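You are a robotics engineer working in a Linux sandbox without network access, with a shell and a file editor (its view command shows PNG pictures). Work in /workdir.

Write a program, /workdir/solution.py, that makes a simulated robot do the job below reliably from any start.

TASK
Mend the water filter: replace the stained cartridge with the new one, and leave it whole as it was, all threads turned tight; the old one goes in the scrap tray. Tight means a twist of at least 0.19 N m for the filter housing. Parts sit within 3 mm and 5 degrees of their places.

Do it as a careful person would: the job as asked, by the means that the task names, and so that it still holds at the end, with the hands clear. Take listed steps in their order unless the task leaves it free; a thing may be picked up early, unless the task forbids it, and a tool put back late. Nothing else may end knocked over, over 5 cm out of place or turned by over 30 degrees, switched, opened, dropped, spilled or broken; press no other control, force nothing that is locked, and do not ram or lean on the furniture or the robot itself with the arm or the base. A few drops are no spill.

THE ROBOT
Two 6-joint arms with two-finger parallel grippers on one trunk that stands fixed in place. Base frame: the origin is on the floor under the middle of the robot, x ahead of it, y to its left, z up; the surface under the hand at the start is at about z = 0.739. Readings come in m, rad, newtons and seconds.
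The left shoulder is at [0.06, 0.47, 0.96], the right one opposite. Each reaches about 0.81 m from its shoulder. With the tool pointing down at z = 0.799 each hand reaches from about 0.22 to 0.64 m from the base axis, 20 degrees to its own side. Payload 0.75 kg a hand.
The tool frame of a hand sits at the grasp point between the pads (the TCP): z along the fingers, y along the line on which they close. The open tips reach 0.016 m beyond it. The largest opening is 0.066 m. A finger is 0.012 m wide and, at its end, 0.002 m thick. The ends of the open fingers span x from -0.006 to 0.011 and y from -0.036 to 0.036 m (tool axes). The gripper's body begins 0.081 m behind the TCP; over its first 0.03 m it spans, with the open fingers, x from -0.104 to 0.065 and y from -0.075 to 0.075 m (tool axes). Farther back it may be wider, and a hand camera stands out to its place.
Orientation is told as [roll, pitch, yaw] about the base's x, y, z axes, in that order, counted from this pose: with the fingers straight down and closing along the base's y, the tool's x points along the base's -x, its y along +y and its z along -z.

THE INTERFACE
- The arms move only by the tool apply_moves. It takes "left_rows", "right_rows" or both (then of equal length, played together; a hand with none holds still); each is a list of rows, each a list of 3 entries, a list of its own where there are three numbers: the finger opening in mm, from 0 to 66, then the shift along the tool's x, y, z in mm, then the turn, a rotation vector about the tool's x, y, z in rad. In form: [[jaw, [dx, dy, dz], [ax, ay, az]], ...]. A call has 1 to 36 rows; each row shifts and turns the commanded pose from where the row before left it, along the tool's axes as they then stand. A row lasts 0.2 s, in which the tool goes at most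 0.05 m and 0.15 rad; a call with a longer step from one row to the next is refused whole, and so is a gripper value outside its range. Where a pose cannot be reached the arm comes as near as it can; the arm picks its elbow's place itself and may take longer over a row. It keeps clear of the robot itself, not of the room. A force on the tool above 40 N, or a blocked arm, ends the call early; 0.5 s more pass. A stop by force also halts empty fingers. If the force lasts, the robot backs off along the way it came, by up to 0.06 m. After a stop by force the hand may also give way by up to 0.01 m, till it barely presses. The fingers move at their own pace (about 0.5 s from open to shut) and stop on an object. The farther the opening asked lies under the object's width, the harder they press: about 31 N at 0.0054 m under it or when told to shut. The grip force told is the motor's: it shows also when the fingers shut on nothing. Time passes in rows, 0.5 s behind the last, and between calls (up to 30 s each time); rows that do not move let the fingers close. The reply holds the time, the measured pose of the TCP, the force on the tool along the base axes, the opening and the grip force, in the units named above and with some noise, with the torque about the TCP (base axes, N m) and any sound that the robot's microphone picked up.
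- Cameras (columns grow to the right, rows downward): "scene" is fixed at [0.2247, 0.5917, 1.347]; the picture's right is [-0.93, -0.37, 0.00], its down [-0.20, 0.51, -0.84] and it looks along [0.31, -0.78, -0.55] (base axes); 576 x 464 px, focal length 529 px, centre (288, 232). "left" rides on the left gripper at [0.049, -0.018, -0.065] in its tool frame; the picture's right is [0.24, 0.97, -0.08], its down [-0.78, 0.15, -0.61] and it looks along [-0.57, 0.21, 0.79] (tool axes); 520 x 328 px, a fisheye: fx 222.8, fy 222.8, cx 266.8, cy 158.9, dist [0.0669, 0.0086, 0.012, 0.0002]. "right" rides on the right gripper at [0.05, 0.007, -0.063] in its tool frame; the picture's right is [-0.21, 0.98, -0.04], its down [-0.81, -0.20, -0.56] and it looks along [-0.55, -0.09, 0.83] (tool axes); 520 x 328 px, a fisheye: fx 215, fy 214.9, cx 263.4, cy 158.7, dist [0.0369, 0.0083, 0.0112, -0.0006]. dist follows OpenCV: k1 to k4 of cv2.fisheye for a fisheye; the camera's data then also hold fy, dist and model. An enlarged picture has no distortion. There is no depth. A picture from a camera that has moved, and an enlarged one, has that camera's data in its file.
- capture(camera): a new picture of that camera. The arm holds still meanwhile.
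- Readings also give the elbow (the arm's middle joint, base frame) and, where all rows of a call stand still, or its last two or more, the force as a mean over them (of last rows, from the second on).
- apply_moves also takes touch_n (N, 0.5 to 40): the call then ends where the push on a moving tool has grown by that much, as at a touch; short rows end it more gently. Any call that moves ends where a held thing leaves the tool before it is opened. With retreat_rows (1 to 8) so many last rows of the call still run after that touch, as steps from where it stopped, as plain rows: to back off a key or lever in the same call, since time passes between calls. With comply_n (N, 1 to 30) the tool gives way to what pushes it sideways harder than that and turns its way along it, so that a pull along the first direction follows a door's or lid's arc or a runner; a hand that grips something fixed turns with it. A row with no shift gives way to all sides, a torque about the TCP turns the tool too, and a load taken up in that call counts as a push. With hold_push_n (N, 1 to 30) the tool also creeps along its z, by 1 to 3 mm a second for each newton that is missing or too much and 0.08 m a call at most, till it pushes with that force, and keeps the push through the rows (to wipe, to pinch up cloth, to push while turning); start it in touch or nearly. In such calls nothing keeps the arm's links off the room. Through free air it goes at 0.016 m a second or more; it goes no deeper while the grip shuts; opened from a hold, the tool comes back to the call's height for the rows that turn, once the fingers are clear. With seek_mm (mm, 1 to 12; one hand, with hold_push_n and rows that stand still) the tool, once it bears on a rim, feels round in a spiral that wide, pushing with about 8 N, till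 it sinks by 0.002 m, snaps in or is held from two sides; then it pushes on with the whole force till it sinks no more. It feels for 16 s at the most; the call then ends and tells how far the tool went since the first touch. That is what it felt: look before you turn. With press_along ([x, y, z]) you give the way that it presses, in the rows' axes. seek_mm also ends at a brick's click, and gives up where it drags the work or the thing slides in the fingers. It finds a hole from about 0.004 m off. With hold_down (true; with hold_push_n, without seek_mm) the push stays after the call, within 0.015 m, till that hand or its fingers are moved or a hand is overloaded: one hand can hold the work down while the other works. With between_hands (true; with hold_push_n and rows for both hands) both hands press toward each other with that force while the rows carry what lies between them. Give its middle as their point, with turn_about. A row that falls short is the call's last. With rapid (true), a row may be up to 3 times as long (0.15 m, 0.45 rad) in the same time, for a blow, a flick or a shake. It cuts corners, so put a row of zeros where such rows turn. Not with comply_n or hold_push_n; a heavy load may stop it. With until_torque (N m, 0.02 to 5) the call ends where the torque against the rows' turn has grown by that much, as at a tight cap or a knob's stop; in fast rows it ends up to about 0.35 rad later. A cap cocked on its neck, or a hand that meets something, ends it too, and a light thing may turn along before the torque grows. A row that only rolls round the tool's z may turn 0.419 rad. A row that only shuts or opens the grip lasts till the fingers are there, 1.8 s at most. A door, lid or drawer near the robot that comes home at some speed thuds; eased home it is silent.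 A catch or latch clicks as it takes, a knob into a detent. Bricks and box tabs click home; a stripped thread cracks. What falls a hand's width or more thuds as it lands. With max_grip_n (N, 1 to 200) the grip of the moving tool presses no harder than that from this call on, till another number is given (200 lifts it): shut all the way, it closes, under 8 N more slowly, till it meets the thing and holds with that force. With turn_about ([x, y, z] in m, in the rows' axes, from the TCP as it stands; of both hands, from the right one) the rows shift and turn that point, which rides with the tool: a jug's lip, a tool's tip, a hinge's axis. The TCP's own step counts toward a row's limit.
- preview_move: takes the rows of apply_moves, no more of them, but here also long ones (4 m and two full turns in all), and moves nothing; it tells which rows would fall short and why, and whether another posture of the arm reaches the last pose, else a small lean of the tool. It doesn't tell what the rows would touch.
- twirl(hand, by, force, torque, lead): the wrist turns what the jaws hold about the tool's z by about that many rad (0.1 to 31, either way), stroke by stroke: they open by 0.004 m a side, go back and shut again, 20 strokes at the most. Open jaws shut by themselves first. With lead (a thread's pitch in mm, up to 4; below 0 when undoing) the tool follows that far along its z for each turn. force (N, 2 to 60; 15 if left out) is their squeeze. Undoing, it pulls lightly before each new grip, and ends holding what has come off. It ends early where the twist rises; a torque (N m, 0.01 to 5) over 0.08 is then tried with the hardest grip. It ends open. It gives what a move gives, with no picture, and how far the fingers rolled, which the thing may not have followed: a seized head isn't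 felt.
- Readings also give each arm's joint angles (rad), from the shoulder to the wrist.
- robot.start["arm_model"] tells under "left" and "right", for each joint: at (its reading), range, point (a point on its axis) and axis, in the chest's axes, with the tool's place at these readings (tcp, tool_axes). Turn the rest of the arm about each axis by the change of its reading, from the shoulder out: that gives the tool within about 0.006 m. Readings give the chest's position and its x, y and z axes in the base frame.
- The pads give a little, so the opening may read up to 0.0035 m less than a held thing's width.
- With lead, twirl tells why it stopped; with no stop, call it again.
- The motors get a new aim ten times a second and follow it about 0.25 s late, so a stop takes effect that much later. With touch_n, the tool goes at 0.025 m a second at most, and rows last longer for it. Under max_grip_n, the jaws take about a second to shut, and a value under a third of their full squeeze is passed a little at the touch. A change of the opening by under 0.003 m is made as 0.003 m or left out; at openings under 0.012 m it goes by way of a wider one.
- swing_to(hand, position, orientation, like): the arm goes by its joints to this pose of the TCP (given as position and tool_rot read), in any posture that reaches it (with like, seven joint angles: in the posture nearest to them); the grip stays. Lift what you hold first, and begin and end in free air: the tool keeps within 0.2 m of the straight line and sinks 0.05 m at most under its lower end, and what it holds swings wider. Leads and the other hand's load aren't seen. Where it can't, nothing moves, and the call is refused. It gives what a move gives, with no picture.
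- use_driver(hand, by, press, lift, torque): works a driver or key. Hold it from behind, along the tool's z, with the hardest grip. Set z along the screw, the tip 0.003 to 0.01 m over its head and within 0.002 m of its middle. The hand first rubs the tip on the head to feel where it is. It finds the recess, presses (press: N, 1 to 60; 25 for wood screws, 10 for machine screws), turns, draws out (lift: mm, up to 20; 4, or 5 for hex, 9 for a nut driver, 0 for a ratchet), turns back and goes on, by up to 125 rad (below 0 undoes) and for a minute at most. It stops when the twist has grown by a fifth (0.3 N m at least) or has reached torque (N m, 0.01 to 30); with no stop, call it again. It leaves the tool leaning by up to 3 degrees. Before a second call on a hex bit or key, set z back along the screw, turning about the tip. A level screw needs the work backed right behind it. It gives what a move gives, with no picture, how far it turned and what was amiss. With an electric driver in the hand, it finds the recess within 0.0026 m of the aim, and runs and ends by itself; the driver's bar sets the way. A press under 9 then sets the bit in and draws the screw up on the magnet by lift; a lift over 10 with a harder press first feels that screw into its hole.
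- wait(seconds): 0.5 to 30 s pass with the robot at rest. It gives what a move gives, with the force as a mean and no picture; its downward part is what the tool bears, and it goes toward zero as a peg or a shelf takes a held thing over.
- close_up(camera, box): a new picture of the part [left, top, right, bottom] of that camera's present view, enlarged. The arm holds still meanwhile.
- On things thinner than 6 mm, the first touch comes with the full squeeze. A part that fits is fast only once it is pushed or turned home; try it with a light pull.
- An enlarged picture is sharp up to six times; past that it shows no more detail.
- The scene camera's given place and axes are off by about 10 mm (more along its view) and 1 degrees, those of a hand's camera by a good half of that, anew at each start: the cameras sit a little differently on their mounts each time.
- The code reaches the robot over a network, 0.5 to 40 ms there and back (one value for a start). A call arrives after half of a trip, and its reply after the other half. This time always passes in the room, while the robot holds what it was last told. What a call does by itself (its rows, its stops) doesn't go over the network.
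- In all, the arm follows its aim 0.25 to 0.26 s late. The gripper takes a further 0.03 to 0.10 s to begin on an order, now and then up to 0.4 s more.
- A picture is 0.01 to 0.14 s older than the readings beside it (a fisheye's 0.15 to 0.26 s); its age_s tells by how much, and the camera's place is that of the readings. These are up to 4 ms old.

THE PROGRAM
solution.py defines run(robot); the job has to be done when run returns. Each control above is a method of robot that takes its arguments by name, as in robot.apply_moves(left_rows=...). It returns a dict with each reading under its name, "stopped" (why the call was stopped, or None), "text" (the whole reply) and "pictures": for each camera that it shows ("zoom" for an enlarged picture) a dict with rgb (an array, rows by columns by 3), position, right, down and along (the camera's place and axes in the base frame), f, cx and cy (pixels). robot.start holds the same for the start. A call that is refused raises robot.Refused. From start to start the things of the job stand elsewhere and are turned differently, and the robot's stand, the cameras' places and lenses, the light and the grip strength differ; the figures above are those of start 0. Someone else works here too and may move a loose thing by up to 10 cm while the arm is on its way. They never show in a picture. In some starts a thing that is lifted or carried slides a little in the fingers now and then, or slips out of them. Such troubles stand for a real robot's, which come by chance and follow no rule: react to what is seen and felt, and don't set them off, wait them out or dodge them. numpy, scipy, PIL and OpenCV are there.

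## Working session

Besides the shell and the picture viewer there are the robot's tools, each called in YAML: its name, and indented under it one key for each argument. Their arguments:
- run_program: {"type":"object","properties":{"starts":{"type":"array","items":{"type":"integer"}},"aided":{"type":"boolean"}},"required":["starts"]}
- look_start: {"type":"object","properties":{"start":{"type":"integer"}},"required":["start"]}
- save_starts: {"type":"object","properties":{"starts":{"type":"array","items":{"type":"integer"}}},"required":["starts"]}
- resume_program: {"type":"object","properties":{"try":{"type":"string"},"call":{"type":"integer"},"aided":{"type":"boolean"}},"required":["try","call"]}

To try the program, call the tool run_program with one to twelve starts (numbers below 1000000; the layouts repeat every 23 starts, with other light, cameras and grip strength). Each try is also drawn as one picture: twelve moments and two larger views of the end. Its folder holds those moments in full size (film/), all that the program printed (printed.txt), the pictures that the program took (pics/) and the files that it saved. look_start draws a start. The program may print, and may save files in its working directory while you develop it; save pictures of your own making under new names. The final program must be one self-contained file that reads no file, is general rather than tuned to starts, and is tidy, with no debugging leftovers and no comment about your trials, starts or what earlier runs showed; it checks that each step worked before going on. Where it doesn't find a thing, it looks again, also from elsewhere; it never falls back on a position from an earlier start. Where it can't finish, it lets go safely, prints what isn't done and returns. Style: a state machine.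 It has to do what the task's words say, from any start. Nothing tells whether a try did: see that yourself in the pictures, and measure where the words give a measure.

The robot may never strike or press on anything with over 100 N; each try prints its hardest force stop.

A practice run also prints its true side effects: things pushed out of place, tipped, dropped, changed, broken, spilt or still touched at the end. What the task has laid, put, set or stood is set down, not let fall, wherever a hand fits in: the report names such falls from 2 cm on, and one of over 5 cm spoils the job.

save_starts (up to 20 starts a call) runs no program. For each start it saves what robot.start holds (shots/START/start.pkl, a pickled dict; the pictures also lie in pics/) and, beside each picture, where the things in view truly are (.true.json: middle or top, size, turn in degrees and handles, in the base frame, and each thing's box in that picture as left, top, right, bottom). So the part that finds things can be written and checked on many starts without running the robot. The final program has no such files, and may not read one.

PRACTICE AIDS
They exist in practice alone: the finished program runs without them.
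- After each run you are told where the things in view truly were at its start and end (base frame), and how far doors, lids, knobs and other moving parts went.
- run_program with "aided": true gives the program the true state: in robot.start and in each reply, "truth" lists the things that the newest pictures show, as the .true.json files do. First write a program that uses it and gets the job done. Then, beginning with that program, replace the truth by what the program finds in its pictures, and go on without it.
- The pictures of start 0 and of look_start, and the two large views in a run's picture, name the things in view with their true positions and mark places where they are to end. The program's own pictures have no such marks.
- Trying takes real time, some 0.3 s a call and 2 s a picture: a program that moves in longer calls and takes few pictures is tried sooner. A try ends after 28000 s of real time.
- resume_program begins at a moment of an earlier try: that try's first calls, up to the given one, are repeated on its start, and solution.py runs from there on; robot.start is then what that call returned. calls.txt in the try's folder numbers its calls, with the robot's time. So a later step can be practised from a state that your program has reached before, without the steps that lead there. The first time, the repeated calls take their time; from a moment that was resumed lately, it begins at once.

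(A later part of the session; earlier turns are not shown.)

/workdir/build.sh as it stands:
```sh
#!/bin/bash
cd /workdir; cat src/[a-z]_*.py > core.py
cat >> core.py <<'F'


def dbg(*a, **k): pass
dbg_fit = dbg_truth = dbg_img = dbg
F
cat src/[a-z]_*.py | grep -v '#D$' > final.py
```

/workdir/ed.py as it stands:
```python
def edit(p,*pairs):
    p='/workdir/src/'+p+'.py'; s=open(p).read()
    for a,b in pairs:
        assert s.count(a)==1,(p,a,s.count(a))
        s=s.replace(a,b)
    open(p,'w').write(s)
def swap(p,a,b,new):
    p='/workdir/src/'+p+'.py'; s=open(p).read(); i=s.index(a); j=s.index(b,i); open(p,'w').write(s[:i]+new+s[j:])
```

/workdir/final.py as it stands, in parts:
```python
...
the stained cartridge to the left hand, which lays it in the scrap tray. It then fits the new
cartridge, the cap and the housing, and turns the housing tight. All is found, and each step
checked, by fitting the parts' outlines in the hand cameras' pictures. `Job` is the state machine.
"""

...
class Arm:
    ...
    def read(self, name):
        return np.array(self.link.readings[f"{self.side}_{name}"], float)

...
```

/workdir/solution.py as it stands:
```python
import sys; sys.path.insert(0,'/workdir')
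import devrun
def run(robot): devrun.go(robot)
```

```bash
cd /workdir && sed -n 1130,1600p final.py
```

```text
            foot, top = housing_bands(view, frame)
            return top > foot
        axis = carry(frame, np.outer(np.linspace(0.25, 0.75, 9) * part.height, UP))
        return (np.median(view.sample(view.tint("red"), view.pixels(axis))) > 0.06) == (part is self.old)

    def see_side(self, view, part, frames):
        """Finds the part on its side, near one of these poses. Tells whether it is there."""
        fits = [view.refine(part.top + part.foot, frame, reaches=reaches, tilt=10 * DEG)
                for frame in frames for reaches in (FAR, (24, 16) + FAR)]
        level = self.floor + part.radius * self.size
        fit = best_of([fit for fit in fits if fit.counts.min() >= 8 and abs(fit.pose[2, 2]) < 0.6
                       and -20 < carry(fit.pose, UP * part.height / 2)[2] - level < 60
                       and self.looks_like(view, part, fit.pose)], 0.7)
        if fit:
            part.pose = rigid(fit.pose)
        return fit is not None

    def see_end(self, view, part):
        """Finds a lying part about where it was, if just one of its ends is in the picture."""
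        shape = part.top + part.foot
        fit = view.refine(shape, view.slide(shape, self.scaled(part.pose), 15.0), shift=8.0, tilt=0.5 * DEG)
        found = fit.counts.min() < 8 and fit.good(0.75)
        if found:
            part.pose = rigid(fit.pose)
        return found

    def see_lying(self, view, part):
        """Finds the part on its side, where it was or anywhere else in the picture."""
        if part.pose is None:
            return False
        if part is self.cap:
            return self.see_fallen_cap(view)
        before, lay = self.scaled(part.pose), abs(part.pose[2, 2]) < 0.6
        if lay and (self.see_side(view, part, [before, view.slide(part.top + part.foot, before, 25.0)])
                    or part.place == FALLEN and self.see_end(view, part)):
            return True
        radius, length, band = self.size * np.array([part.radius, part.height, part.band])
        guesses = [self.scaled(guess) for height in (0, DECK)
                   for guess in lying_guesses(view, radius, length, band, self.floor + height + radius, ROLLING_AREA)]
        if not self.see_side(view, part, guesses):
            return False
        way = before[:3, 2] if lay else (self.along(part, 0.5) - before[:3, 3]) * LEVEL
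        if part is not self.housing and way @ part.pose[:3, 2] < 0:
            part.pose = self.end_for_end(part)
        return True

    def end_for_end(self, part):
        return part.pose @ pose(UP * part.height * self.size, FINGERS_DOWN)

    def see_tray(self, view):
        """Finds the tray again, where it was or shoved aside."""
        fit = (best_of([view.refine(self.tray_shape, view.slide(self.tray_shape, self.tray, 30.0))], count=20)
               or find_moved(view, self.tray_shape, self.tray))
        if fit:
            rim = view.at_height(carry(fit.pose, UP * TRAY_RIM), self.floor + TRAY_RIM)
            self.tray = pose(rim - UP * TRAY_RIM, rot(UP * bearing(fit.pose[:3, 0])))
        return fit is not None

    def viewpoints(self, arm, point):
        """Yields wide pictures from more and more places over and around a point."""
        self.make_way(arm)
        for dx, dy in SEARCH_STEPS:
            y = np.clip(point[1] + dy, *((-420, 60) if arm is self.right else (0, 380)))
            self.travel(arm, arm.facing(np.array([np.clip(point[0] + dx, 280, 620), y, self.floor]), 310.0))
            yield self.look(arm, WIDE_BOX)

    def search_filter(self):
        for view in self.viewpoints(self.right, self.base[:3, 3]):
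            frame = self.scaled(self.base)
            fit = find_moved(view, self.filter_shape(), frame) or find_moved(view, BLOCK, frame)
            if fit:
                self.base = rigid(fit.pose)
                return
        raise Trouble("the filter is not found")

    def search_tray(self):
        turns = itertools.cycle((0.0, 0.6, -0.6, 1.2))
        for view in self.viewpoints(self.left, self.base[:3, 3] + (80, 280, 0)):
            found = find_tray(view, self.floor, TABLE_AREA)
            if found:
                self.travel(self.left, self.left.facing(found[0][:3, 3], 310.0, aside=next(turns)))
                found = find_tray(self.look(self.left, WIDE_BOX), self.floor, around(found[0], 190))
            if found and found[3]:
                self.tray, self.tray_shape = found[0], tray_shape(*found[1:3])
                return
        raise Trouble("the tray is not found")

    def search_cap(self):
        """Looks at each grey disc from several sides, to learn whether it is the cap and how it lies."""
        arm, cap, tried = self.right, self.cap, []
        for view in self.viewpoints(arm, cap.pose[:3, 3]):
            for middle in self.cap_candidates(view):
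                if sum(norm(middle - other) < 40 for other in tried) > 1:
                    continue
                tried.append(middle)
                views = []
                for lean, aside in SIDE_VIEWS:
                    goal = arm.facing(middle, 250.0, lean, aside)
                    if arm.posture(goal, arm.joints()):
                        self.travel(arm, goal)
                        views.append(self.look(arm, arm.box_on(middle, 110)))
                frame = self.find_cap(views, middle)
                if frame is not None:
                    cap.pose = frame if frame[2, 2] < 0.98 else pose(frame[:3, 3])
                    return FALLEN if frame[2, 2] < 0.98 else STANDING
        return GIVEN_UP

    def confirm(self, arm, view, part, see):
        """Whether the part is seen at the same place from another side, as its drawing on the leaflet is not."""
        middle = self.along(part, 0.5)
        for lean, aside in SIDE_VIEWS:
            goal = arm.facing(middle, 270.0, lean, aside)
            apart = angle_between(view.camera[:3, 3] - middle, carry(goal, arm.mount[:3, 3]) - middle)
            if apart > 0.3 and arm.is_easy(goal, arm.joints()):
                self.travel(arm, goal)
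                found = see(self.look(arm, arm.box_on(middle, part.height)), part)
                return found and norm((self.along(part, 0.5) - middle)[:2]) < 30
        return False

    def search_part(self, part):
        """Looks for a part on the filter, fallen over and upright on the table. Tells where it is."""
        right, last = self.right, (self.base if part.pose is None else part.pose)[:3, 3]
        mates = [self.old, self.new] if part in (self.old, self.new) else [part]
        if norm(last[:2] - self.base[:2, 3]) < 60 and all(mate.place != ON_FILTER for mate in mates):
            self.search_filter()
            self.travel(right, right.leaning(right.upright(self.level(part.seat + part.height + 65)[:3, 3])))
            if self.see_fitted(self.look(right), part):
                return ON_FILTER
        if part is self.cap:
            return self.search_cap()
        arms = [right, self.left] if part is self.old else [right]
        for arm in sorted(arms, key=lambda arm: norm(arm.shoulder - last)):
            for view in self.viewpoints(arm, last):
                for see, place in ((self.see_lying, FALLEN), (self.see_standing, STANDING)):
                    if see(view, part) and self.confirm(arm, view, part, see):
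                        return IN_TRAY if part is self.old and self.lies_in_tray(part) else place
        return GIVEN_UP

    def map_table(self, with_backdrop=False):
        """Looks over the table beside the filter: what stands there and where it is bare."""
        self.make_way(self.right)
        base, maps = raised(self.base, self.floor - self.base[2, 3]), []
        for shift in TABLE_VIEWS:
            self.travel(self.right, self.right.facing(base[:3, 3] + shift, 320.0))
            view = self.look(self.right, WIDE_BOX)
            ground, room = free_table(view, base, self.size, TABLE_AREA)
            maps.append(((room > 36).sum(), view, ground, room))
            if maps[-1][0] > 120:
                break
        _, view, self.ground, self.room = max(maps, key=first)
        if with_backdrop:
            self.note_backdrop()
        for part in self.parts:
            if part.place in (STANDING, LOST) and self.see_standing(view, part):
                part.place = STANDING

    def note_backdrop(self):
        """Takes what is not bare table to rise steeply behind the filter, and fences off the bench on the right."""
        behind = (self.room < -35) & (self.ground[:, 0] > self.base[0, 3] + 70)
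        slope = self.ground[behind][::3] + np.outer(np.minimum(-1.4 * self.room[behind][::3], 250), UP)
        bare = self.ground[self.room > 0, :2]
        posts = np.mgrid[280:720:25, -700:self.base[1, 3] - 220:20].T.reshape(-1, 2)
        posts = posts[within(bare, posts + (0, 75), 0) & ~within(bare, posts, 30)]
        self.backdrop = np.pad(np.r_[slope, np.c_[posts, np.full(len(posts), self.floor + 200)]], ((0, 0), (0, 1)))


# ---------------------------------------------------------------- handling

# A grip on a fallen part: at what share of its height; the hand's yaw (None: along the part), its
# tilt towards the part's foot and its lean sideways; how far aside of the part it comes down; and
# how far the part's axis lies beyond the grasp point.
Grip = namedtuple("Grip", "share yaw tilt lean aside depth")
TIPPABLE = np.cos(28 * DEG)


def best_reached(arm, options):
    """Of options (score, pose, ...), the best whose pose the arm reaches; or None."""
    return next((option for option in sorted(options, key=first, reverse=True) if arm.reaches(option[1])), None)


class Handling(Lookout):
    """Taking, setting down and fitting the parts."""

    def grip_pose(self, part, roll):
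        """Where the right hand holds an upright part from above."""
        hand = self.right.upright(carry(self.scaled(part.pose), UP * part.grip), roll)
        axes = swing(UP, part.pose[:3, 2]) @ hand[:3, :3]
        return self.right.leaning(pose(hand[:3, 3] - axes[:, 0], axes))

    def cross_pose(self, part, frame, grip, back=0.0, out=1.8):
        """Where a hand is, `back` from its grip on a part that lies at `frame` and `out` times as far aside."""
        axis = frame[:3, 2] if grip.yaw is None else heading(grip.yaw)
        side = rot(axis * grip.lean) @ unit(np.cross(UP, axis))
        place = carry(self.scaled(frame), UP * part.height * grip.share)
        square = pose(place, np.c_[-axis, side, np.cross(side, axis)])
        return square @ pose((0, out * grip.aside, -back), rot([0, grip.tilt, 0])) @ pose((-2, 0, -grip.depth))

    def holding_pose(self, part, frame, roll=0.0):
        """Where the right hand is when the part that it holds stands at `frame`."""
        hand = self.right.upright(frame[:3, 3], roll)
        held = hand @ part.in_hand
        return pose(frame[:3, 3], swing(held[:3, 2], frame[:3, 2])) @ pose(-held[:3, 3]) @ hand

    def sight(self, arm, part):
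        """Finds the part under the hand; if it is not there, it counts as lost."""
        see = {ON_FILTER: self.see_fitted, STANDING: self.see_standing, FALLEN: self.see_lying}[part.place]
        if not see(self.look(arm, LONG_BOX if part.place == FALLEN else NEAR_BOX), part):
            part.place = LOST
            raise Trouble(f"the {part.name} is not seen where it was")

    def hover(self, part, roll=0.0):
        """Looks at an upright part from close above."""
        arm = self.right
        self.make_way(arm)
        if part.place == ON_FILTER:
            high = 0 if part.pose is None else np.clip(self.offset(part)[2] - 8, 0, 15)
            part.pose = self.level(part.seat + 4 + high)
        self.travel(arm, arm.leaning(arm.upright(self.along(part, 1) + UP * 45, arm.joints()[5].clip(-2.9, 2.9))))
        if abs(arm.joints()[5] - roll) > 0.2:
            arm.roll(roll - arm.joints()[5])
        self.sight(arm, part)

    def centre(self, arm, part, aim):
        """Brings the hand by eye to the pose that `aim` gives for the part. Tells how much deeper it ends."""
        for slack in np.arange(10) * 0.2 + (0.7 if part is self.housing else 2.0 if part.place == FALLEN else 1.0):
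            miss = inv(aim()) @ arm.pose()
            if norm(miss[:3, 3] * (0.7, 1, 0.2)) < slack and norm(miss[:2, 2]) < slack * DEG:
                return miss[2, 3]
            if norm(aim()[:2, 3] - arm.pose()[:2, 3]) < 25:
                arm.settle(aim())
            elif part.place == FALLEN:
                raise Trouble(f"the {part.name} lies elsewhere than it seemed")
            else:
                self.travel(arm, arm.leaning(raised(aim(), 20)))
            self.sight(arm, part)
        raise Trouble(f"the hand could not be centred over the {part.name}")

    def grasp(self, part, roll=0.0):
        """Centres the right hand over an upright part, comes down and shuts on it."""
        arm, clear = self.right, TIP + (part.height - part.grip) * self.size + 8
        self.hover(part, roll)
        deep = self.centre(arm, part, lambda: self.grip_pose(part, roll) @ pose(-UP * clear))
        arm.move(pose(self.grip_pose(part, roll)[:3, 2] * (clear - deep)) @ arm.pose(), pace=4.0)
        self.shut(arm, part)

    def side_grips(self, arm, part):
        """Yields (cost, the part's pose, grip) for a part on its side; a cartridge may be taken end for end.

        The right hand tilts, where there is room, so that it can stand the part up. A hand
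        that comes down aside first rolls the part off what it lies against.
        """
        slim, aside = part is not self.housing, OPEN / 2 + 3 - part.radius * self.size
        frames = [part.pose, self.end_for_end(part)] if slim else [part.pose]
        tilts = np.array([0, 20, -20] if arm is self.left else [30, 20, 10, -5, -25]) * DEG
        leans, ways = np.array([0, 7, -7, 14, -14, 22, -22]) * DEG, (0, 1, -1) if slim else [0]
        for frame, share, tilt, lean, way in itertools.product(frames, (0.4, 0.53, 0.66, 0.79), tilts, leans, ways):
            cost = 20 * abs(tilt - tilts[0]) + 30 * abs(lean) + 8 * abs(way) + 30 * abs(share - 0.53)
            stands = tilt > 0 and share * part.height + 60 * tilt > 62
            cost += 55 * (part is self.new and frame is not part.pose) + 25 * (arm is self.right and not stands)
            yield cost, frame, Grip(share, None, tilt, lean, way * aside, 6)

    def cap_grips(self):
        """Yields the same for the cap; an upturned one can be tipped over only from a slanting grip."""
        axis = self.cap.pose[:3, 2]
        for yaw, tilt in itertools.product(np.arange(0, 360, 10) * DEG, np.array([0, 20, -20, 38, -38]) * DEG):
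            grip = Grip(0.6, yaw, tilt, 0, 0, 13 if axis[2] > 0.9 else 8)
            held = axis @ self.cross_pose(self.cap, self.cap.pose, grip)[:3, :3]
            yield 15 * abs(tilt) + 150 * abs(held[1]) + 35 * (held[2] > TIPPABLE), self.cap.pose, grip

    def choose_grip(self, arm, part):
        """The best way to grip a fallen part: (score, the hand's pose, the part's pose, grip); or None."""
        balls, options = self.clutter(but=part), []
        for cost, frame, grip in self.cap_grips() if part is self.cap else self.side_grips(arm, part):
            goal = self.cross_pose(part, frame, grip)
            gaps = self.gaps(goal, balls)
            if gaps.min() > -12:
                options.append((-crowding(gaps) - cost - arm.strain(goal), goal, frame, grip))
        return best_reached(arm, options)

    def pick_up_fallen(self, arm, part, grip):
        """Centres a hand over a fallen part, shuts on it and lifts it."""
        clear = min(part.radius, part.height / 2) * self.size + 22
        self.make_way(arm)
        self.travel(arm, arm.leaning(raised(self.cross_pose(part, part.pose, grip, clear, 1), 50)))
        self.sight(arm, part)
        self.centre(arm, part, lambda: self.cross_pose(part, part.pose, grip, clear, 1))
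        path = ((21, 1), (21, 2.4), (21, 1.8), (0, 1.8))
        arm.move(*[self.cross_pose(part, part.pose, grip, back, out) for back, out in path], pace=4.0)
        part.pose = pose(arm.pose()[:3, 1] * 1.8 * grip.aside) @ part.pose
        self.shut(arm, part)
        part.place = IN_HAND
        arm.move(arm.leaning(raised(arm.pose(), 50)), pace=6.0)

    def shut(self, arm, part):
        arm.set_jaw(0, max_grip_n=part.squeeze)
        self.holds[arm], part.in_hand = part, inv(arm.pose()) @ part.pose
        self.check_grip(arm)

    def release(self, arm, place, opening):
        part, self.holds[arm] = self.holds[arm], None
        part.pose, part.place = arm.pose() @ part.in_hand, place
        arm.set_jaw(opening)

    def let_go(self, arm, place):
        """Opens the hand and draws it back off the part."""
        self.release(arm, place, OPEN)
        arm.draw_back()

    def slide_filter(self, frame, rise=0.0):
        """Slides the filter over the table to `frame`, with the hand aiming higher by `rise` to ease its weight.

        Each step makes up for what the soft arm lags. At the end that strain is taken back.
        """
        arm, hand = self.right, self.right.pose()
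        aim = raised(hand, rise)
        arm.move(aim, pace=3.0)
        for part in np.linspace(0, 1, int(norm((frame - self.base)[:3, 3]) / 12) + 3)[1:]:
            here = arm.pose()
            goal = shoved(here, here, shoved(hand, self.base, between(self.base, frame, part)))
            arm.move(goal, pace=3.0)
            aim = aim @ inv(here) @ goal
        arm.move(arm.pose() @ inv(aim) @ arm.pose(), pace=3.0)
        self.base = shoved(self.base, hand, arm.pose())

    def push_filter(self, shift):
        """Pushes the closed filter on, with the half-open fingers against the side of its housing."""
        arm, middle = self.right, self.level(DECK + 52)[:3, 3]
        ahead = unit(unit(shift) + 2 * unit((middle - arm.shoulder) * LEVEL))
        clear, touch = (pose(middle - back * ahead, pointing(bearing(ahead), 28 * DEG)) @ pose(-UP * TIP)
                        for back in (55, 27))
        self.travel(arm, raised(clear, 100))
        arm.set_jaw(32)
        arm.move(clear, pace=8.0)
        arm.move(touch, pace=3.0)
        self.slide_filter(pose(shift) @ self.base)
        arm.draw_back()
        arm.set_jaw(OPEN)

    def draw_up(self, part, rise):
        """Draws the held part up along the filter's axis."""
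        arm, hand, pivot = self.right, self.right.pose(), self.level(part.entry)[:3, 3]
        arm.move(*[arm.leaning(pose(self.base[:3, 2] * height) @ hand, pivot)
                   for height in np.linspace(0, rise, int(rise / 10) + 2)[1:]], pace=5.0)

    def lift_off(self, part):
        """Draws the held part off the filter, keeping it on the axis by eye."""
        part.place, part.pose = IN_HAND, self.right.pose() @ part.in_hand
        start = part.seat + self.offset(part)[2] / self.size + 20
        self.draw_up(part, 20.0)
        for height in np.arange(part.entry + 27, start + 5, -20.0)[::-1]:
            self.watch_filter()
            self.right.move(self.over_filter(part, height), pace=4.0)

    def clear_roll(self, part):
        """The wrist's roll at which the hand best keeps clear of what is beside a standing part."""
        balls = self.obstacles(but=part)
        return min(np.arange(-6, 7) * 0.45,
                   key=lambda roll: crowding(self.gaps(self.grip_pose(part, roll), balls)) + 3 * abs(roll))

    def pick_up(self, part):
        """Takes an upright part clear of what it is on, and sees how it sits in the hand."""
        arm = self.right
        if self.holds[arm] is not part:
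            self.grasp(part, self.clear_roll(part) if part.place == STANDING else 0.0)
        part.pose = arm.pose() @ part.in_hand
        *aside, height = self.offset(part)
        if norm(aside) < 20 and height < (part.entry - part.seat) * self.size + 8:
            self.lift_off(part)
        elif part.place != IN_HAND:
            part.place = IN_HAND
            arm.move(arm.leaning(raised(arm.pose(), 25)), pace=6.0)
        self.look(arm)

    def touch_down(self, arm, goal):
        """Lowers what the hand holds, from just over the goal, until it is borne; then eases the push."""
        arm.move(raised(goal, 14), pace=6.0)
        lag = arm.press([raised(goal, height) for height in np.arange(11, -28, -2.5)])
        if lag is None:
            raise Trouble(f"the {self.holds[arm].name} met nothing to stand on")
        arm.move(raised(arm.pose(), max(lag - 4, 1.5)), pace=3.0)

    def roomy_pose(self, part, hand_at, then=pose(-UP * 50)):
        """Of the poses `hand_at(spot, turn)` over the free spots, the one with most room, also for the step `then`."""
        (spots, scores), balls, options = self.free_spots(part), self.clutter(), []
        for k, turn in itertools.product(np.argsort(scores)[::-1][:120:3], np.arange(-165, 180, 15) * DEG):
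            goal = hand_at(spots[k], turn)
            gaps = np.minimum(self.gaps(goal, balls), self.gaps(goal @ then, balls))
            if gaps.min() > -10:
                options.append((scores[k] - crowding(gaps - 15) - self.right.strain(goal), goal))
        best = best_reached(self.right, options)
        return best[1] if best else None

    def bring_down(self, goal):
        """Takes what the right hand holds to a roomy pose, and down onto the table."""
        if goal is None:
            raise Trouble(f"there is no room to put the {self.holds[self.right].name} down")
        self.travel(self.right, raised(goal, 35))
        self.touch_down(self.right, goal)

    def set_down(self, part):
        """Stands a part that is held from above on a free spot."""
        arm, (spots, scores) = self.right, self.free_spots(part)
        frame = pose(spots[scores.argmax()])
        self.travel(arm, raised(self.holding_pose(part, frame), 35))
        self.look(arm)
        self.touch_down(arm, self.holding_pose(part, frame))
        self.let_go(arm, STANDING)

    def stand_up(self, part):
        """Stands a part that is held across on a free spot. Tells whether the grip allows that."""
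        goal = self.roomy_pose(part, lambda spot, roll: self.holding_pose(part, pose(spot), roll))
        if goal is not None:
            self.bring_down(goal)
            self.let_go(self.right, STANDING)
        return goal is not None

    def lay_clear(self, part):
        """Lays a fallen part as it lay, but on a free spot with room for a better grip."""
        def lying(spot, yaw):
            axis = pointing(yaw) @ part.in_hand[:3, 2]
            hand = pose(axes=swing(axis, -UP if part is self.cap else axis * LEVEL) @ pointing(yaw))
            body = carry(self.scaled(hand @ part.in_hand), part.body)
            return pose(spot - np.r_[body[:, :2].mean(0), body[:, 2].min()]) @ hand

        self.bring_down(self.roomy_pose(part, lying, then=pose(axes=rot([0, 40 * DEG, 0]))))
        self.let_go(self.right, LOST)

    def tip_cap_over(self):
        """Sets the cap on its edge and draws it over onto its foot, swivelling in a light grip."""
        arm, cap = self.right, self.cap
        slant = np.arccos(cap.in_hand[2, 2])
        lean = min(38 * DEG, np.pi - slant)

        def on_edge(spot, yaw):
            hand = pose(axes=pointing(yaw, -lean * np.sign(cap.in_hand[0, 2])))
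            rim = carry(self.scaled(hand @ cap.in_hand), cap.body)
            return pose(spot - rim[rim[:, 2].argmin()] + cap.radius * unit(hand[:3, 2] * LEVEL)) @ hand

        goal = self.roomy_pose(cap, on_edge)
        self.bring_down(goal)
        hand, ahead = arm.pose(), unit(goal[:3, 2] * LEVEL)
        arc = [cap.radius * self.size * (np.cos(angle) * ahead + np.sin(angle) * UP)
               for angle in np.arange(slant + lean - 5 * DEG, 150 * DEG, 8 * DEG)]
        arm.move(*[raised(pose(point - arc[0]) @ hand, -3) for point in arc[1:]], pace=2.0, max_grip_n=4)
        self.let_go(arm, LOST)

    def laying_pose(self, frame):
        """Where the left hand has the stained cartridge lying about along the frame's x, clear of the tap."""
        arm, hand, old, balls, options = self.left, self.left.pose(), self.old, self.obstacles(), []
        skews, leans = np.array([0, 24, -24]) * DEG, np.arange(-48, 49, 4) * DEG
        for way, skew, shift, lean in itertools.product((1, -1), skews, (0, -12, 12), leans):
            along = way * frame[:3, :3] @ heading(skew)
            axes = pointing(bearing(-along * old.in_hand[0, 2]))
            axes = rot(along * lean) @ swing(axes @ old.in_hand[:3, 2], along) @ axes
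            middle = carry(frame, (0, shift * (skew == 0), old.radius * self.size))
            goal = pose(middle - axes @ carry(self.scaled(old.in_hand), UP * old.height / 2), axes)
            cost = 30 * abs(lean) + 8 * abs(skew) + 0.2 * abs(shift) + 2 * angle_between(axes[:, 0], hand[:3, 0])
            options.append((min(self.gaps(goal, balls).min(), 30) - cost, goal))
        best = best_reached(arm, options)
        if not best:
            raise Trouble("the tray is out of reach")
        return best[1]

    def lay_down(self, frame):
        """Lays the stained cartridge from the left hand onto the frame's middle."""
        arm, goal = self.left, self.laying_pose(frame)
        self.travel(arm, arm.eased(raised(goal, 200)))
        arm.move(raised(goal, 70), pace=15.0)
        arm.move(raised(goal, 45), pace=6.0)
        self.touch_down(arm, goal)
        self.release(arm, LOST, arm.opening() + 12)
```

```bash
cd /workdir && sed -n 1600,2060p final.py
```

```text
        self.release(arm, LOST, arm.opening() + 12)
        arm.move(raised(goal, 50), pace=6.0)
        arm.move(arm.eased(raised(goal, 150)))
        arm.set_jaw(OPEN)

    def over_filter(self, part, height):
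        """The hand's pose that has the held part's foot at this height on the filter's axis."""
        return self.right.leaning(self.holding_pose(part, self.level(height)),
                                  self.level(max(height, part.entry))[:3, 3])

    def watch_filter(self):
        """Sees the held part and the filter in one picture."""
        view = self.look(self.right)
        return self.see_filter(view) or self.see_filter(view, BLOCK)

    def line_up(self, part, height, settle=True):
        """Brings the held part's foot onto the filter's axis by eye."""
        for slack in 0.8 + 0.2 * np.arange(8):
            if not self.watch_filter():
                raise Trouble("the filter is not seen under the hand")
            goal = self.over_filter(part, height)
            miss = inv(goal @ part.in_hand) @ part.pose
            if norm(miss[:3, 3] * (1, 1, 0.25)) < slack and norm(miss[:2, 2]) < 1.5 * DEG:
                return
            if settle:
                self.right.settle(goal)
            else:
                self.right.move(goal, pace=1.0)

    def lower(self, part, heights, force=5.0):
        """Lowers the held part along the filter's axis. Tells at what height its foot ends."""
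        self.right.press([self.over_filter(part, height) for height in heights], force)
        self.watch_filter()
        return part.seat + self.offset(part)[2] / self.size

    def insert(self, part, depth):
        """Sets the held part onto the filter until its foot is down at `depth`."""
        arm = self.right
        self.travel(arm, self.over_filter(part, part.entry + 35))
        if not self.watch_filter():
            self.search_filter()
            self.travel(arm, self.over_filter(part, part.entry + 35))
        for _ in range(4):
            self.line_up(part, part.entry + 5)
            height = self.lower(part, np.arange(part.entry - 2, depth - 16, -3.0))
            if depth + 2.5 < height < part.entry - 4:
                height = self.lower(part, np.arange(height - 2, depth - 10, -2.0), 10.0)
            if height < depth + 2.5:
                return
            self.lift_off(part)
        raise Trouble(f"the {part.name} does not go onto the filter")


# ----------------------------------------------------------------- the job

ROLL_START, ROLL_END, ROLL_LIMIT = 2.65, 2.85, 3.0
THREAD_PITCH = 3.0
TIGHT_TWIST, AIMED_TWIST = 0.19, 0.36
SURVEY_POSES = [pose((330, -170, 1080), pointing(0, 0.3)), pose((340, -200, 1070), pointing(0.7, 0.15)),
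                pose((380, -60, 1070), pointing(0.5, 0.3)), pose((380, -300, 1070), pointing(0.2, 0.1))]
CLOSE_VIEWS = [((-40, -30, 110), 0.4, 0.2), ((-50, 0, 65), -0.2, 0.2), ((0, -40, 65), 0.9, 0.1), ((0, 0, 50), 0.5, 0.0)]
LEFT_VIEWS = [(330, 0.6, 0.0), (340, 0.6, -0.6), (300, 0.45, 0.5), (380, 0.7, -0.3), (280, 0.5, 0.0)]
TRAY_VIEWS = [(-10, -125, 250), (-10, 110, 250), (-10, -170, 280), (-10, 160, 280), (-10, 0, 300)]
MOST_TROUBLES = 18


class Job(Handling):
    """The state machine. Each state is a method that returns the next state."""

    def __init__(self, robot):
        super().__init__(robot)
        self.surveyed = self.closing = self.tight = False
        self.strokes_out, self.troubles = 3, 0
        self.seated, self.failed = set(), []
        self.own_place, self.slides_left = None, 5

    def run(self):
        state = self.decide
        while state:
            try:
                state = state()
            except (Trouble, ValueError, cv2.error) as trouble:
                print(f"{state.__name__}: {trouble}")
                self.troubles += 1
                self.failed.append((state, str(trouble)))
                state = self.recover if self.troubles < MOST_TROUBLES + 6 else self.report

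    def decide(self):
        """Chooses the next step from where the parts are."""
        old, new, cap, housing = self.parts
        places, held = [part.place for part in self.parts], self.holds[self.right]
        if self.troubles >= MOST_TROUBLES or GIVEN_UP in places[1:]:
            return self.withdraw
        if not self.surveyed:
            return self.survey
        if self.tray is None:
            return self.survey_tray
        if self.holds[self.left]:
            return self.scrap_old
        if held and held.held_across():
            return self.park
        if LOST in places:
            return self.search
        if FALLEN in places:
            return self.take_fallen
        if housing.place == ON_FILTER and not self.closing:
            far = norm((self.base[:3, 3] - self.right.shoulder) * LEVEL) > FAR_REACH
            if far and self.strokes_out > 1 and self.slides_left > 2:
                return self.draw_near
            return self.unscrew if self.strokes_out else self.take_housing
        if held is housing and cap not in self.seated or held is cap and new not in self.seated:
            return self.park
        if cap.place == ON_FILTER and new not in self.seated:
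            return self.take_cap
        if old.place not in (IN_TRAY, GIVEN_UP):
            return self.hand_over
        if housing.place == ON_FILTER:
            aside = self.slides_left and norm(self.way_back()) > 25
            return self.screw_on if not self.tight else self.put_back if aside else self.withdraw
        return self.fit_new if new not in self.seated else self.fit_cap if cap not in self.seated else self.fit_housing

    def sighting(self, arm, goal, box, area):
        """Looks for the closed filter from `goal`: a list of one sighting for `calibrate`, or of none."""
        arm.move(goal)
        view = arm.look(box)
        fit = find_filter(view, self.filter_shape(), self.size, self.floor, area)
        return [(arm.joints(), rigid(inv(fit.pose) @ view.camera))] if fit else []

    def survey(self):
        """Finds the filter and, from several sides of it, its size and the right arm's errors."""
        arm = self.right
        self.left.move(REST["left"])
        arm.find_camera(SURVEY_POSES)
        for goal in SURVEY_POSES:
            sightings = self.sighting(arm, goal, WIDE_BOX, TABLE_AREA)
            if sightings:
                break
        else:
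            raise Trouble("the filter is not found")
        self.base, self.size, arm.slack = calibrate(arm, sightings, self.size, 0.01)
        for shift, yaw, lean in CLOSE_VIEWS:
            top = np.r_[self.base[:2, 3], self.floor + (DECK + self.housing.height) * self.size]
            goal = arm.leaning(pose(top + shift, pointing(yaw, lean)))
            sightings += self.sighting(arm, goal, NEAR_BOX, around(self.base, 140))
            if len(sightings) > 2:
                self.base, self.size, arm.slack = calibrate(arm, sightings, self.size, 0.1)
                self.floor = self.base[2, 3]
        if len(sightings) < 4:
            raise Trouble("the filter is not seen from enough sides")
        self.map_table(with_backdrop=True)
        self.surveyed = True
        return self.decide

    def survey_tray(self):
        """Measures the left arm's errors against the filter, then finds the tray."""
        arm, sightings = self.left, []
        self.make_way(arm)
        goals = [arm.facing(self.level(60)[:3, 3], *view) for view in LEFT_VIEWS]
        arm.find_camera([REST["left"]] + goals)
        for goal in goals:
            if len(sightings) < 3:
                sightings += self.sighting(arm, goal, WIDE_BOX, around(self.base, 160))
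        if len(sightings) < 2:
            raise Trouble("the left camera does not see the filter")
        base, _, arm.slack = calibrate(arm, sightings, self.size, 0.003)
        arm.stand = self.base @ inv(base) @ arm.stand
        self.search_tray()
        self.rest(arm)
        return self.decide

    def draw_near(self):
        """Draws a filter that stands too far out, by its housing, to where the hand can be upright over it."""
        self.grasp(self.housing)
        if self.own_place is None:
            self.own_place = self.base[:3, 3]
        self.slides_left -= 1
        self.slide_filter(self.nearer_pose(), rise=22.0)
        self.let_go(self.right, ON_FILTER)
        self.search_filter()
        return self.decide

    def way_back(self):
        return np.zeros(3) if self.own_place is None else (self.own_place - self.base[:3, 3]) * LEVEL

    def put_back(self):
        """Pushes the filter back to where it stood, and sees where it got to."""
        self.slides_left -= 1
        self.push_filter(self.way_back())
        self.search_filter()
        return self.decide

    def unscrew(self):
        """Turns the housing back by one stroke of the wrist; where it catches, it is eased the other way."""
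        arm = self.right
        self.grasp(self.housing, ROLL_START)
        for limit in (0.45, 0.55, 0.7, 0.9, 1.2):
            angle = -ROLL_END - arm.joints()[5]
            if not arm.roll(angle, pace=0.12, sink=THREAD_PITCH * angle / (2 * np.pi), until_torque=limit):
                break
            arm.roll(min(0.4, ROLL_LIMIT - arm.joints()[5]), pace=0.1, sink=-1.0, until_torque=1.0)
        self.let_go(arm, ON_FILTER)
        self.strokes_out -= 1
        return self.decide

    def take_housing(self):
        """Tries with a light pull whether the housing is off its thread, and lifts it off."""
        arm, housing = self.right, self.housing
        self.map_table()
        self.grasp(housing)
        self.watch_filter()
        hand, before = arm.pose(), self.offset(housing)[2]
        route = arm.route([arm.leaning(raised(hand, 30), self.level(housing.entry)[:3, 3])], 3.5)
        for step in range(1, len(route)):
            arm.follow(route[step - 1:step + 1])
            if arm.pose()[2, 3] > hand[2, 3] + 5:
                break
        self.watch_filter()
        if self.offset(housing)[2] < min(before + 2.5, 10.0):
            arm.follow(route[step::-1])
            self.strokes_out = 1
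            raise Trouble("the housing is still on its thread")
        self.lift_off(housing)
        return self.park

    def take_cap(self):
        self.map_table()
        self.pick_up(self.cap)
        return self.park

    def park(self):
        """Puts down what the right hand holds, and sees that it stands."""
        part = self.holds[self.right]
        if not part.held_across():
            self.pick_up(part)
            self.set_down(part)
        elif part is self.cap and part.in_hand[2, 2] < TIPPABLE:
            self.tip_cap_over()
        elif part.in_hand[2, 2] > 0 or not self.stand_up(part):
            self.lay_clear(part)
        if part.place == STANDING:
            self.hover(part)
        return self.decide

    def hand_over(self):
        """Takes the stained cartridge and passes it to the left hand, which grips it across."""
        right, left, old = self.right, self.left, self.old
        self.pick_up(old)
        yaw, lean = 80 * DEG, 60 * DEG
        place = np.array([390, 40, self.floor + TAP_TOP * self.size + 95])
        right.move(right.eased(raised(right.pose(), place[2] + 25 - right.pose()[2, 3])),
                   pose(place, pointing(yaw, lean)))
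        self.look(right)
        for back in (70, 45, 0):
            axes = pointing(yaw, lean - np.pi / 2)
            axes = swing(axes[:, 0], old.pose[:3, 2]) @ axes
            left.move(pose(carry(self.scaled(old.pose), UP * 46), axes) @ pose(-UP * (back + 5)),
                      pace=25.0 if back == 70 else 5.0)
            if back:
                view = left.look()
                fit = view.refine(STAINED_PLEATS, view.slide(STAINED_PLEATS, self.scaled(old.pose), 35.0))
                if not fit.good(0.5):
                    raise Trouble("the left hand does not see the stained cartridge")
                old.pose = rigid(fit.pose)
        in_right = old.in_hand
        try:
            self.shut(left, old)
        except Trouble:
            self.holds[left], old.in_hand = None, in_right
            raise
        self.let_go(right, IN_HAND)
        return self.scrap_old

    def scrap_old(self):
        """Looks past the stained cartridge for the tray, lays it in, and sees that it lies there."""
        arm, old = self.left, self.old
        self.make_way(arm)
        axes = pointing(bearing(-self.laying_pose(self.tray)[:3, 0]))
        goals = [arm.leaning(pose(self.tray[:3, 3] - axes @ view, axes), self.tray[:3, 3]) for view in TRAY_VIEWS]
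        for goal in sorted(goals[:2], key=arm.stretch) + goals[2:]:
            if arm.posture(goal, arm.joints()):
                self.travel(arm, goal)
                if self.see_tray(self.look(arm, WIDE_BOX)):
                    break
        else:
            self.search_tray()
        self.lay_down(raised(self.tray, TRAY_FLOOR))
        view = self.look(arm, LONG_BOX)
        if self.see_tray(view) and self.see_lying(view, old):
            old.place = IN_TRAY if self.lies_in_tray(old) else FALLEN
        return self.decide

    def fit_new(self):
        return self.fit(self.new)

    def fit_cap(self):
        return self.fit(self.cap)

    def fit(self, part):
        """Sets the part onto the filter, unless it is there, and sees that it is down on its seat."""
        for _ in range(3):
            if part.place == ON_FILTER:
                self.hover(part)
                if self.offset(part)[2] < 2.5:
                    self.seated.add(part)
                    return self.decide
            self.pick_up(part)
            self.insert(part, part.seat)
            self.let_go(self.right, ON_FILTER)
        raise Trouble(f"the {part.name} is not down on its seat")

    def fit_housing(self):
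        """Lowers the housing over the cartridge onto the neck, and starts its thread."""
        housing = self.housing
        self.pick_up(housing)
        self.closing = True
        self.insert(housing, self.cap.seat)
        self.lower(housing, np.linspace(110, NECK_TOP + 5, 8))
        for _ in range(4):
            self.line_up(housing, NECK_TOP + 5, settle=False)
            if self.lower(housing, np.arange(NECK_TOP - 1, DECK - 10, -2.5), 4.0) < NECK_TOP - 3.5:
                break
            self.draw_up(housing, 10.0)
        else:
            raise Trouble("the housing does not go onto the neck")
        housing.place = ON_FILTER
        self.turn_in()
        return self.screw_on

    def turn_in(self):
        """One stroke along the thread. Tells whether the twist rose."""
        arm = self.right
        angle = ROLL_END - arm.joints()[5]
        rose = arm.roll(angle, pace=0.15, sink=THREAD_PITCH * angle / (2 * np.pi), until_torque=0.12)
        self.let_go(arm, ON_FILTER)
        return rose

    def screw_on(self):
        for _ in range(5):
            self.grasp(self.housing, -ROLL_END)
            if self.turn_in():
                return self.tighten
        self.closing = False
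        raise Trouble("the housing's thread does not take")

    def tighten(self):
        """Presses the filter onto the table and turns the housing until the twist is well over tight."""
        arm, housing = self.right, self.housing
        self.grasp(housing)
        hand, twists = arm.pose(), []
        arm.press([raised(hand, -depth) for depth in np.arange(1.5, 14, 1.5)], 7.0)
        while len(twists) < 3 or (np.mean(twists[-3:]) < AIMED_TWIST and len(twists) < 70):
            arm.roll(0.025)
            twists.append(arm.read("torque")[2])
        twist = np.convolve(twists, np.ones(3) / 3, "valid").max()
        self.let_go(arm, ON_FILTER)
        self.sight(arm, housing)
        if twist < TIGHT_TWIST + 0.1:
            raise Trouble(f"the housing took only {twist:.2f} N m")
        if self.offset(housing)[2] > 2.5:
            self.closing, self.strokes_out = False, 3
            raise Trouble(f"the housing binds {self.offset(housing)[2]:.1f} mm over its seat")
        print(f"The housing is tightened with {twist:.2f} N m.")
        self.tight = True
        if self.old.place == GIVEN_UP:
            self.old.place = LOST
        return self.decide

    def search(self):
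        part = next(part for part in self.parts if part.place == LOST)
        self.seated.discard(part)
        part.place = self.search_part(part)
        return self.decide

    def take_fallen(self):
        """Picks up a fallen part; what stands too near it is moved first."""
        part = next(part for part in self.parts if part.place == FALLEN)
        self.troubles += 1
        arms = [self.left, self.right] if part is self.old else [self.right]
        grips = [(arm, self.choose_grip(arm, part)) for arm in arms]
        grips = [(grip[0] + 25 * (arm is self.left), arm, *grip[2:]) for arm, grip in grips if grip]
        near = [other for other in self.parts
                if other.place == STANDING and norm((other.pose[:3, 3] - self.along(part, 0.5))[:2]) < 110]
        if near and all(score < -80 for score, *_ in grips):
            self.map_table()
            self.pick_up(near[0])
            return self.park
        if grips:
            _, arm, part.pose, grip = max(grips, key=first)
            self.pick_up_fallen(arm, part, grip)
        else:
            part.place = GIVEN_UP
        return self.decide

    def recover(self):
        """After a trouble: notes what has left the hands, and draws empty hands back.

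        A part with which the same trouble has come twice is put down, to be gripped anew.
        """
        self.link.call("wait", seconds=1.0)
        for arm, part in self.holds.items():
            if part and not self.gripping(arm):
                self.holds[arm], part.place, part.pose = None, LOST, arm.pose() @ part.in_hand
            elif part and part.place != IN_HAND:
                self.holds[arm] = None
        if self.housing.place != IN_HAND:
            self.seated.discard(self.cap)
        for arm, part in self.holds.items():
            if not part:
                arm.set_jaw(OPEN)
                if arm.pose()[2, 3] < self.floor + 250 or arm is self.left and self.holds[self.right] is self.old:
                    arm.draw_back(8.0)
        if self.surveyed and not self.holds[self.left]:
            self.rest(self.left)
        if self.failed[-2:-1] == self.failed[-1:] and self.holds[self.right] and not self.holds[self.left]:
            return self.unload if self.failed[-1][0] == self.park else self.park
        return self.decide

    def unload(self):
        """Lowers what the hands hold right where it is, until it is borne, and lets go."""
        for arm, part in self.holds.items():
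            if part:
                hand = arm.pose()
                arm.press([raised(hand, -depth) for depth in np.arange(3, hand[2, 3] - self.floor, 3.0)])
                self.let_go(arm, LOST)
        return self.decide

    def withdraw(self):
        """Sets down whatever the hands still hold, and takes them clear."""
        if any(self.holds.values()) and self.troubles >= MOST_TROUBLES + 2:
            return self.unload
        if self.holds[self.right]:
            return self.park
        if self.holds[self.left]:
            self.make_way(self.left)
            self.lay_down(pose((self.base[0, 3], self.base[1, 3] + 250, self.floor)))
        for arm in self.holds if self.surveyed else []:
            self.rest(arm)
        return self.report

    def report(self):
        faults = {"the filter is not closed tight over the new cartridge": not self.tight,
                  "the stained cartridge is not in the scrap tray": self.old.place != IN_TRAY,
                  "the filter is not back in its place": norm(self.way_back()) > 40}
        for fault in filter(faults.get, faults):
            print(f"Not done: {fault}.")
        if any(faults.values()):
            print(*(f"The {part.name} is {part.place}." for part in self.parts), sep="\n")
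        else:
            print("The filter is mended and the stained cartridge is in the scrap tray.")


def run(robot):
    Job(robot).run()
```

```bash
cd /workdir && python - <<'E'
from ed import *
edit('a_geom',('''cartridge, the cap and the housing, and turns the housing tight. All is found, and each step
checked, by fitting the parts' outlines in the hand cameras' pictures. `Job` is the state machine.
''','''cartridge, the cap and the housing, and turns the housing tight. A filter that stands beyond easy
reach is drawn nearer first and pushed back at the end. All is found, and each step checked, by
fitting the parts' outlines in the hand cameras' pictures. `Job` is the state machine.
'''))
E
./build.sh; python - <<'E'
import ast,re,collections
s=open('/workdir/final.py').read()
t=ast.parse(s)
words=collections.Counter(re.findall(r'[A-Za-z_]\w*',s))
for n in ast.walk(t):
    if isinstance(n,(ast.FunctionDef,ast.ClassDef)) and words[n.name]<2: print('unused def',n.name)
    if isinstance(n,ast.Name) and isinstance(n.ctx,ast.Store) and words[n.id]<2: print('unused name',n.id,n.lineno)
    if isinstance(n,ast.Attribute) and isinstance(n.ctx,ast.Store) and words[n.attr]<2: print('unused attr',n.attr,n.lineno)
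    if isinstance(n,ast.FunctionDef):
        st={x.id for x in ast.walk(n) if isinstance(x,ast.Name) and isinstance(x.ctx,ast.Store)}|{a.arg for a in n.args.args}
        ld={x.id for x in ast.walk(n) if isinstance(x,ast.Name) and isinstance(x.ctx,ast.Load)}
        u=st-ld-{'_','self'}
        if u: print('local unused',n.name,u)
import builtins,symtable
mod={x for x in dir(builtins)}
ns={}
exec(compile(s,'f','exec'),ns)
def walk(tb):
    for sy in tb.get_symbols():
        if sy.is_global() and sy.get_name() not in ns and sy.get_name() not in mod: print('undefined',sy.get_name(),tb.get_name())
    for c in tb.get_children(): walk(c)
walk(symtable.symtable(s,'f','exec'))
E
grep -n -i -E 'dbg|truth|open\(|imwrite|pickle|#D' final.py; grep -n '#' final.py | cut -c1-150; cp final.py solution.py; head -8 solution.py
```

```text
undefined z top
undefined a top
20:# ---------------------------------------------------------------- geometry
21:# Lengths are in mm and angles in rad. A pose is a 4 x 4 matrix.
101:# ------------------------------------------------------------------ shapes
102:# A shape is a list of convex pieces, front to back. The filter's parts share one
103:# size factor, which is measured. Round parts have their origin in the middle of their foot.
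183:# ------------------------------------------------------------------ vision
498:# -------------------------------------------------------------------- arms
547:        self.senses = np.r_[np.ones(5), np.sign(axes[5] @ self.home[:3, 2])]  # the roll counts about the tool's z
774:# ------------------------------------------------------------- calibration
812:# --------------------------------------------------------------- the bench
1297:# ---------------------------------------------------------------- handling
1299:# A grip on a fallen part: at what share of its height; the hand's yaw (None: along the part), its
1300:# tilt towards the part's foot and its lean sideways; how far aside of the part it comes down; and
1301:# how far the part's axis lies beyond the grasp point.
1654:# ----------------------------------------------------------------- the job
"""Mends the water filter.

The right hand unscrews the housing and stands it and the centring cap on the table. It passes
the stained cartridge to the left hand, which lays it in the scrap tray. It then fits the new
cartridge, the cap and the housing, and turns the housing tight. A filter that stands beyond easy
reach is drawn nearer first and pushed back at the end. All is found, and each step checked, by
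fitting the parts' outlines in the hand cameras' pictures. `Job` is the state machine.
"""
```

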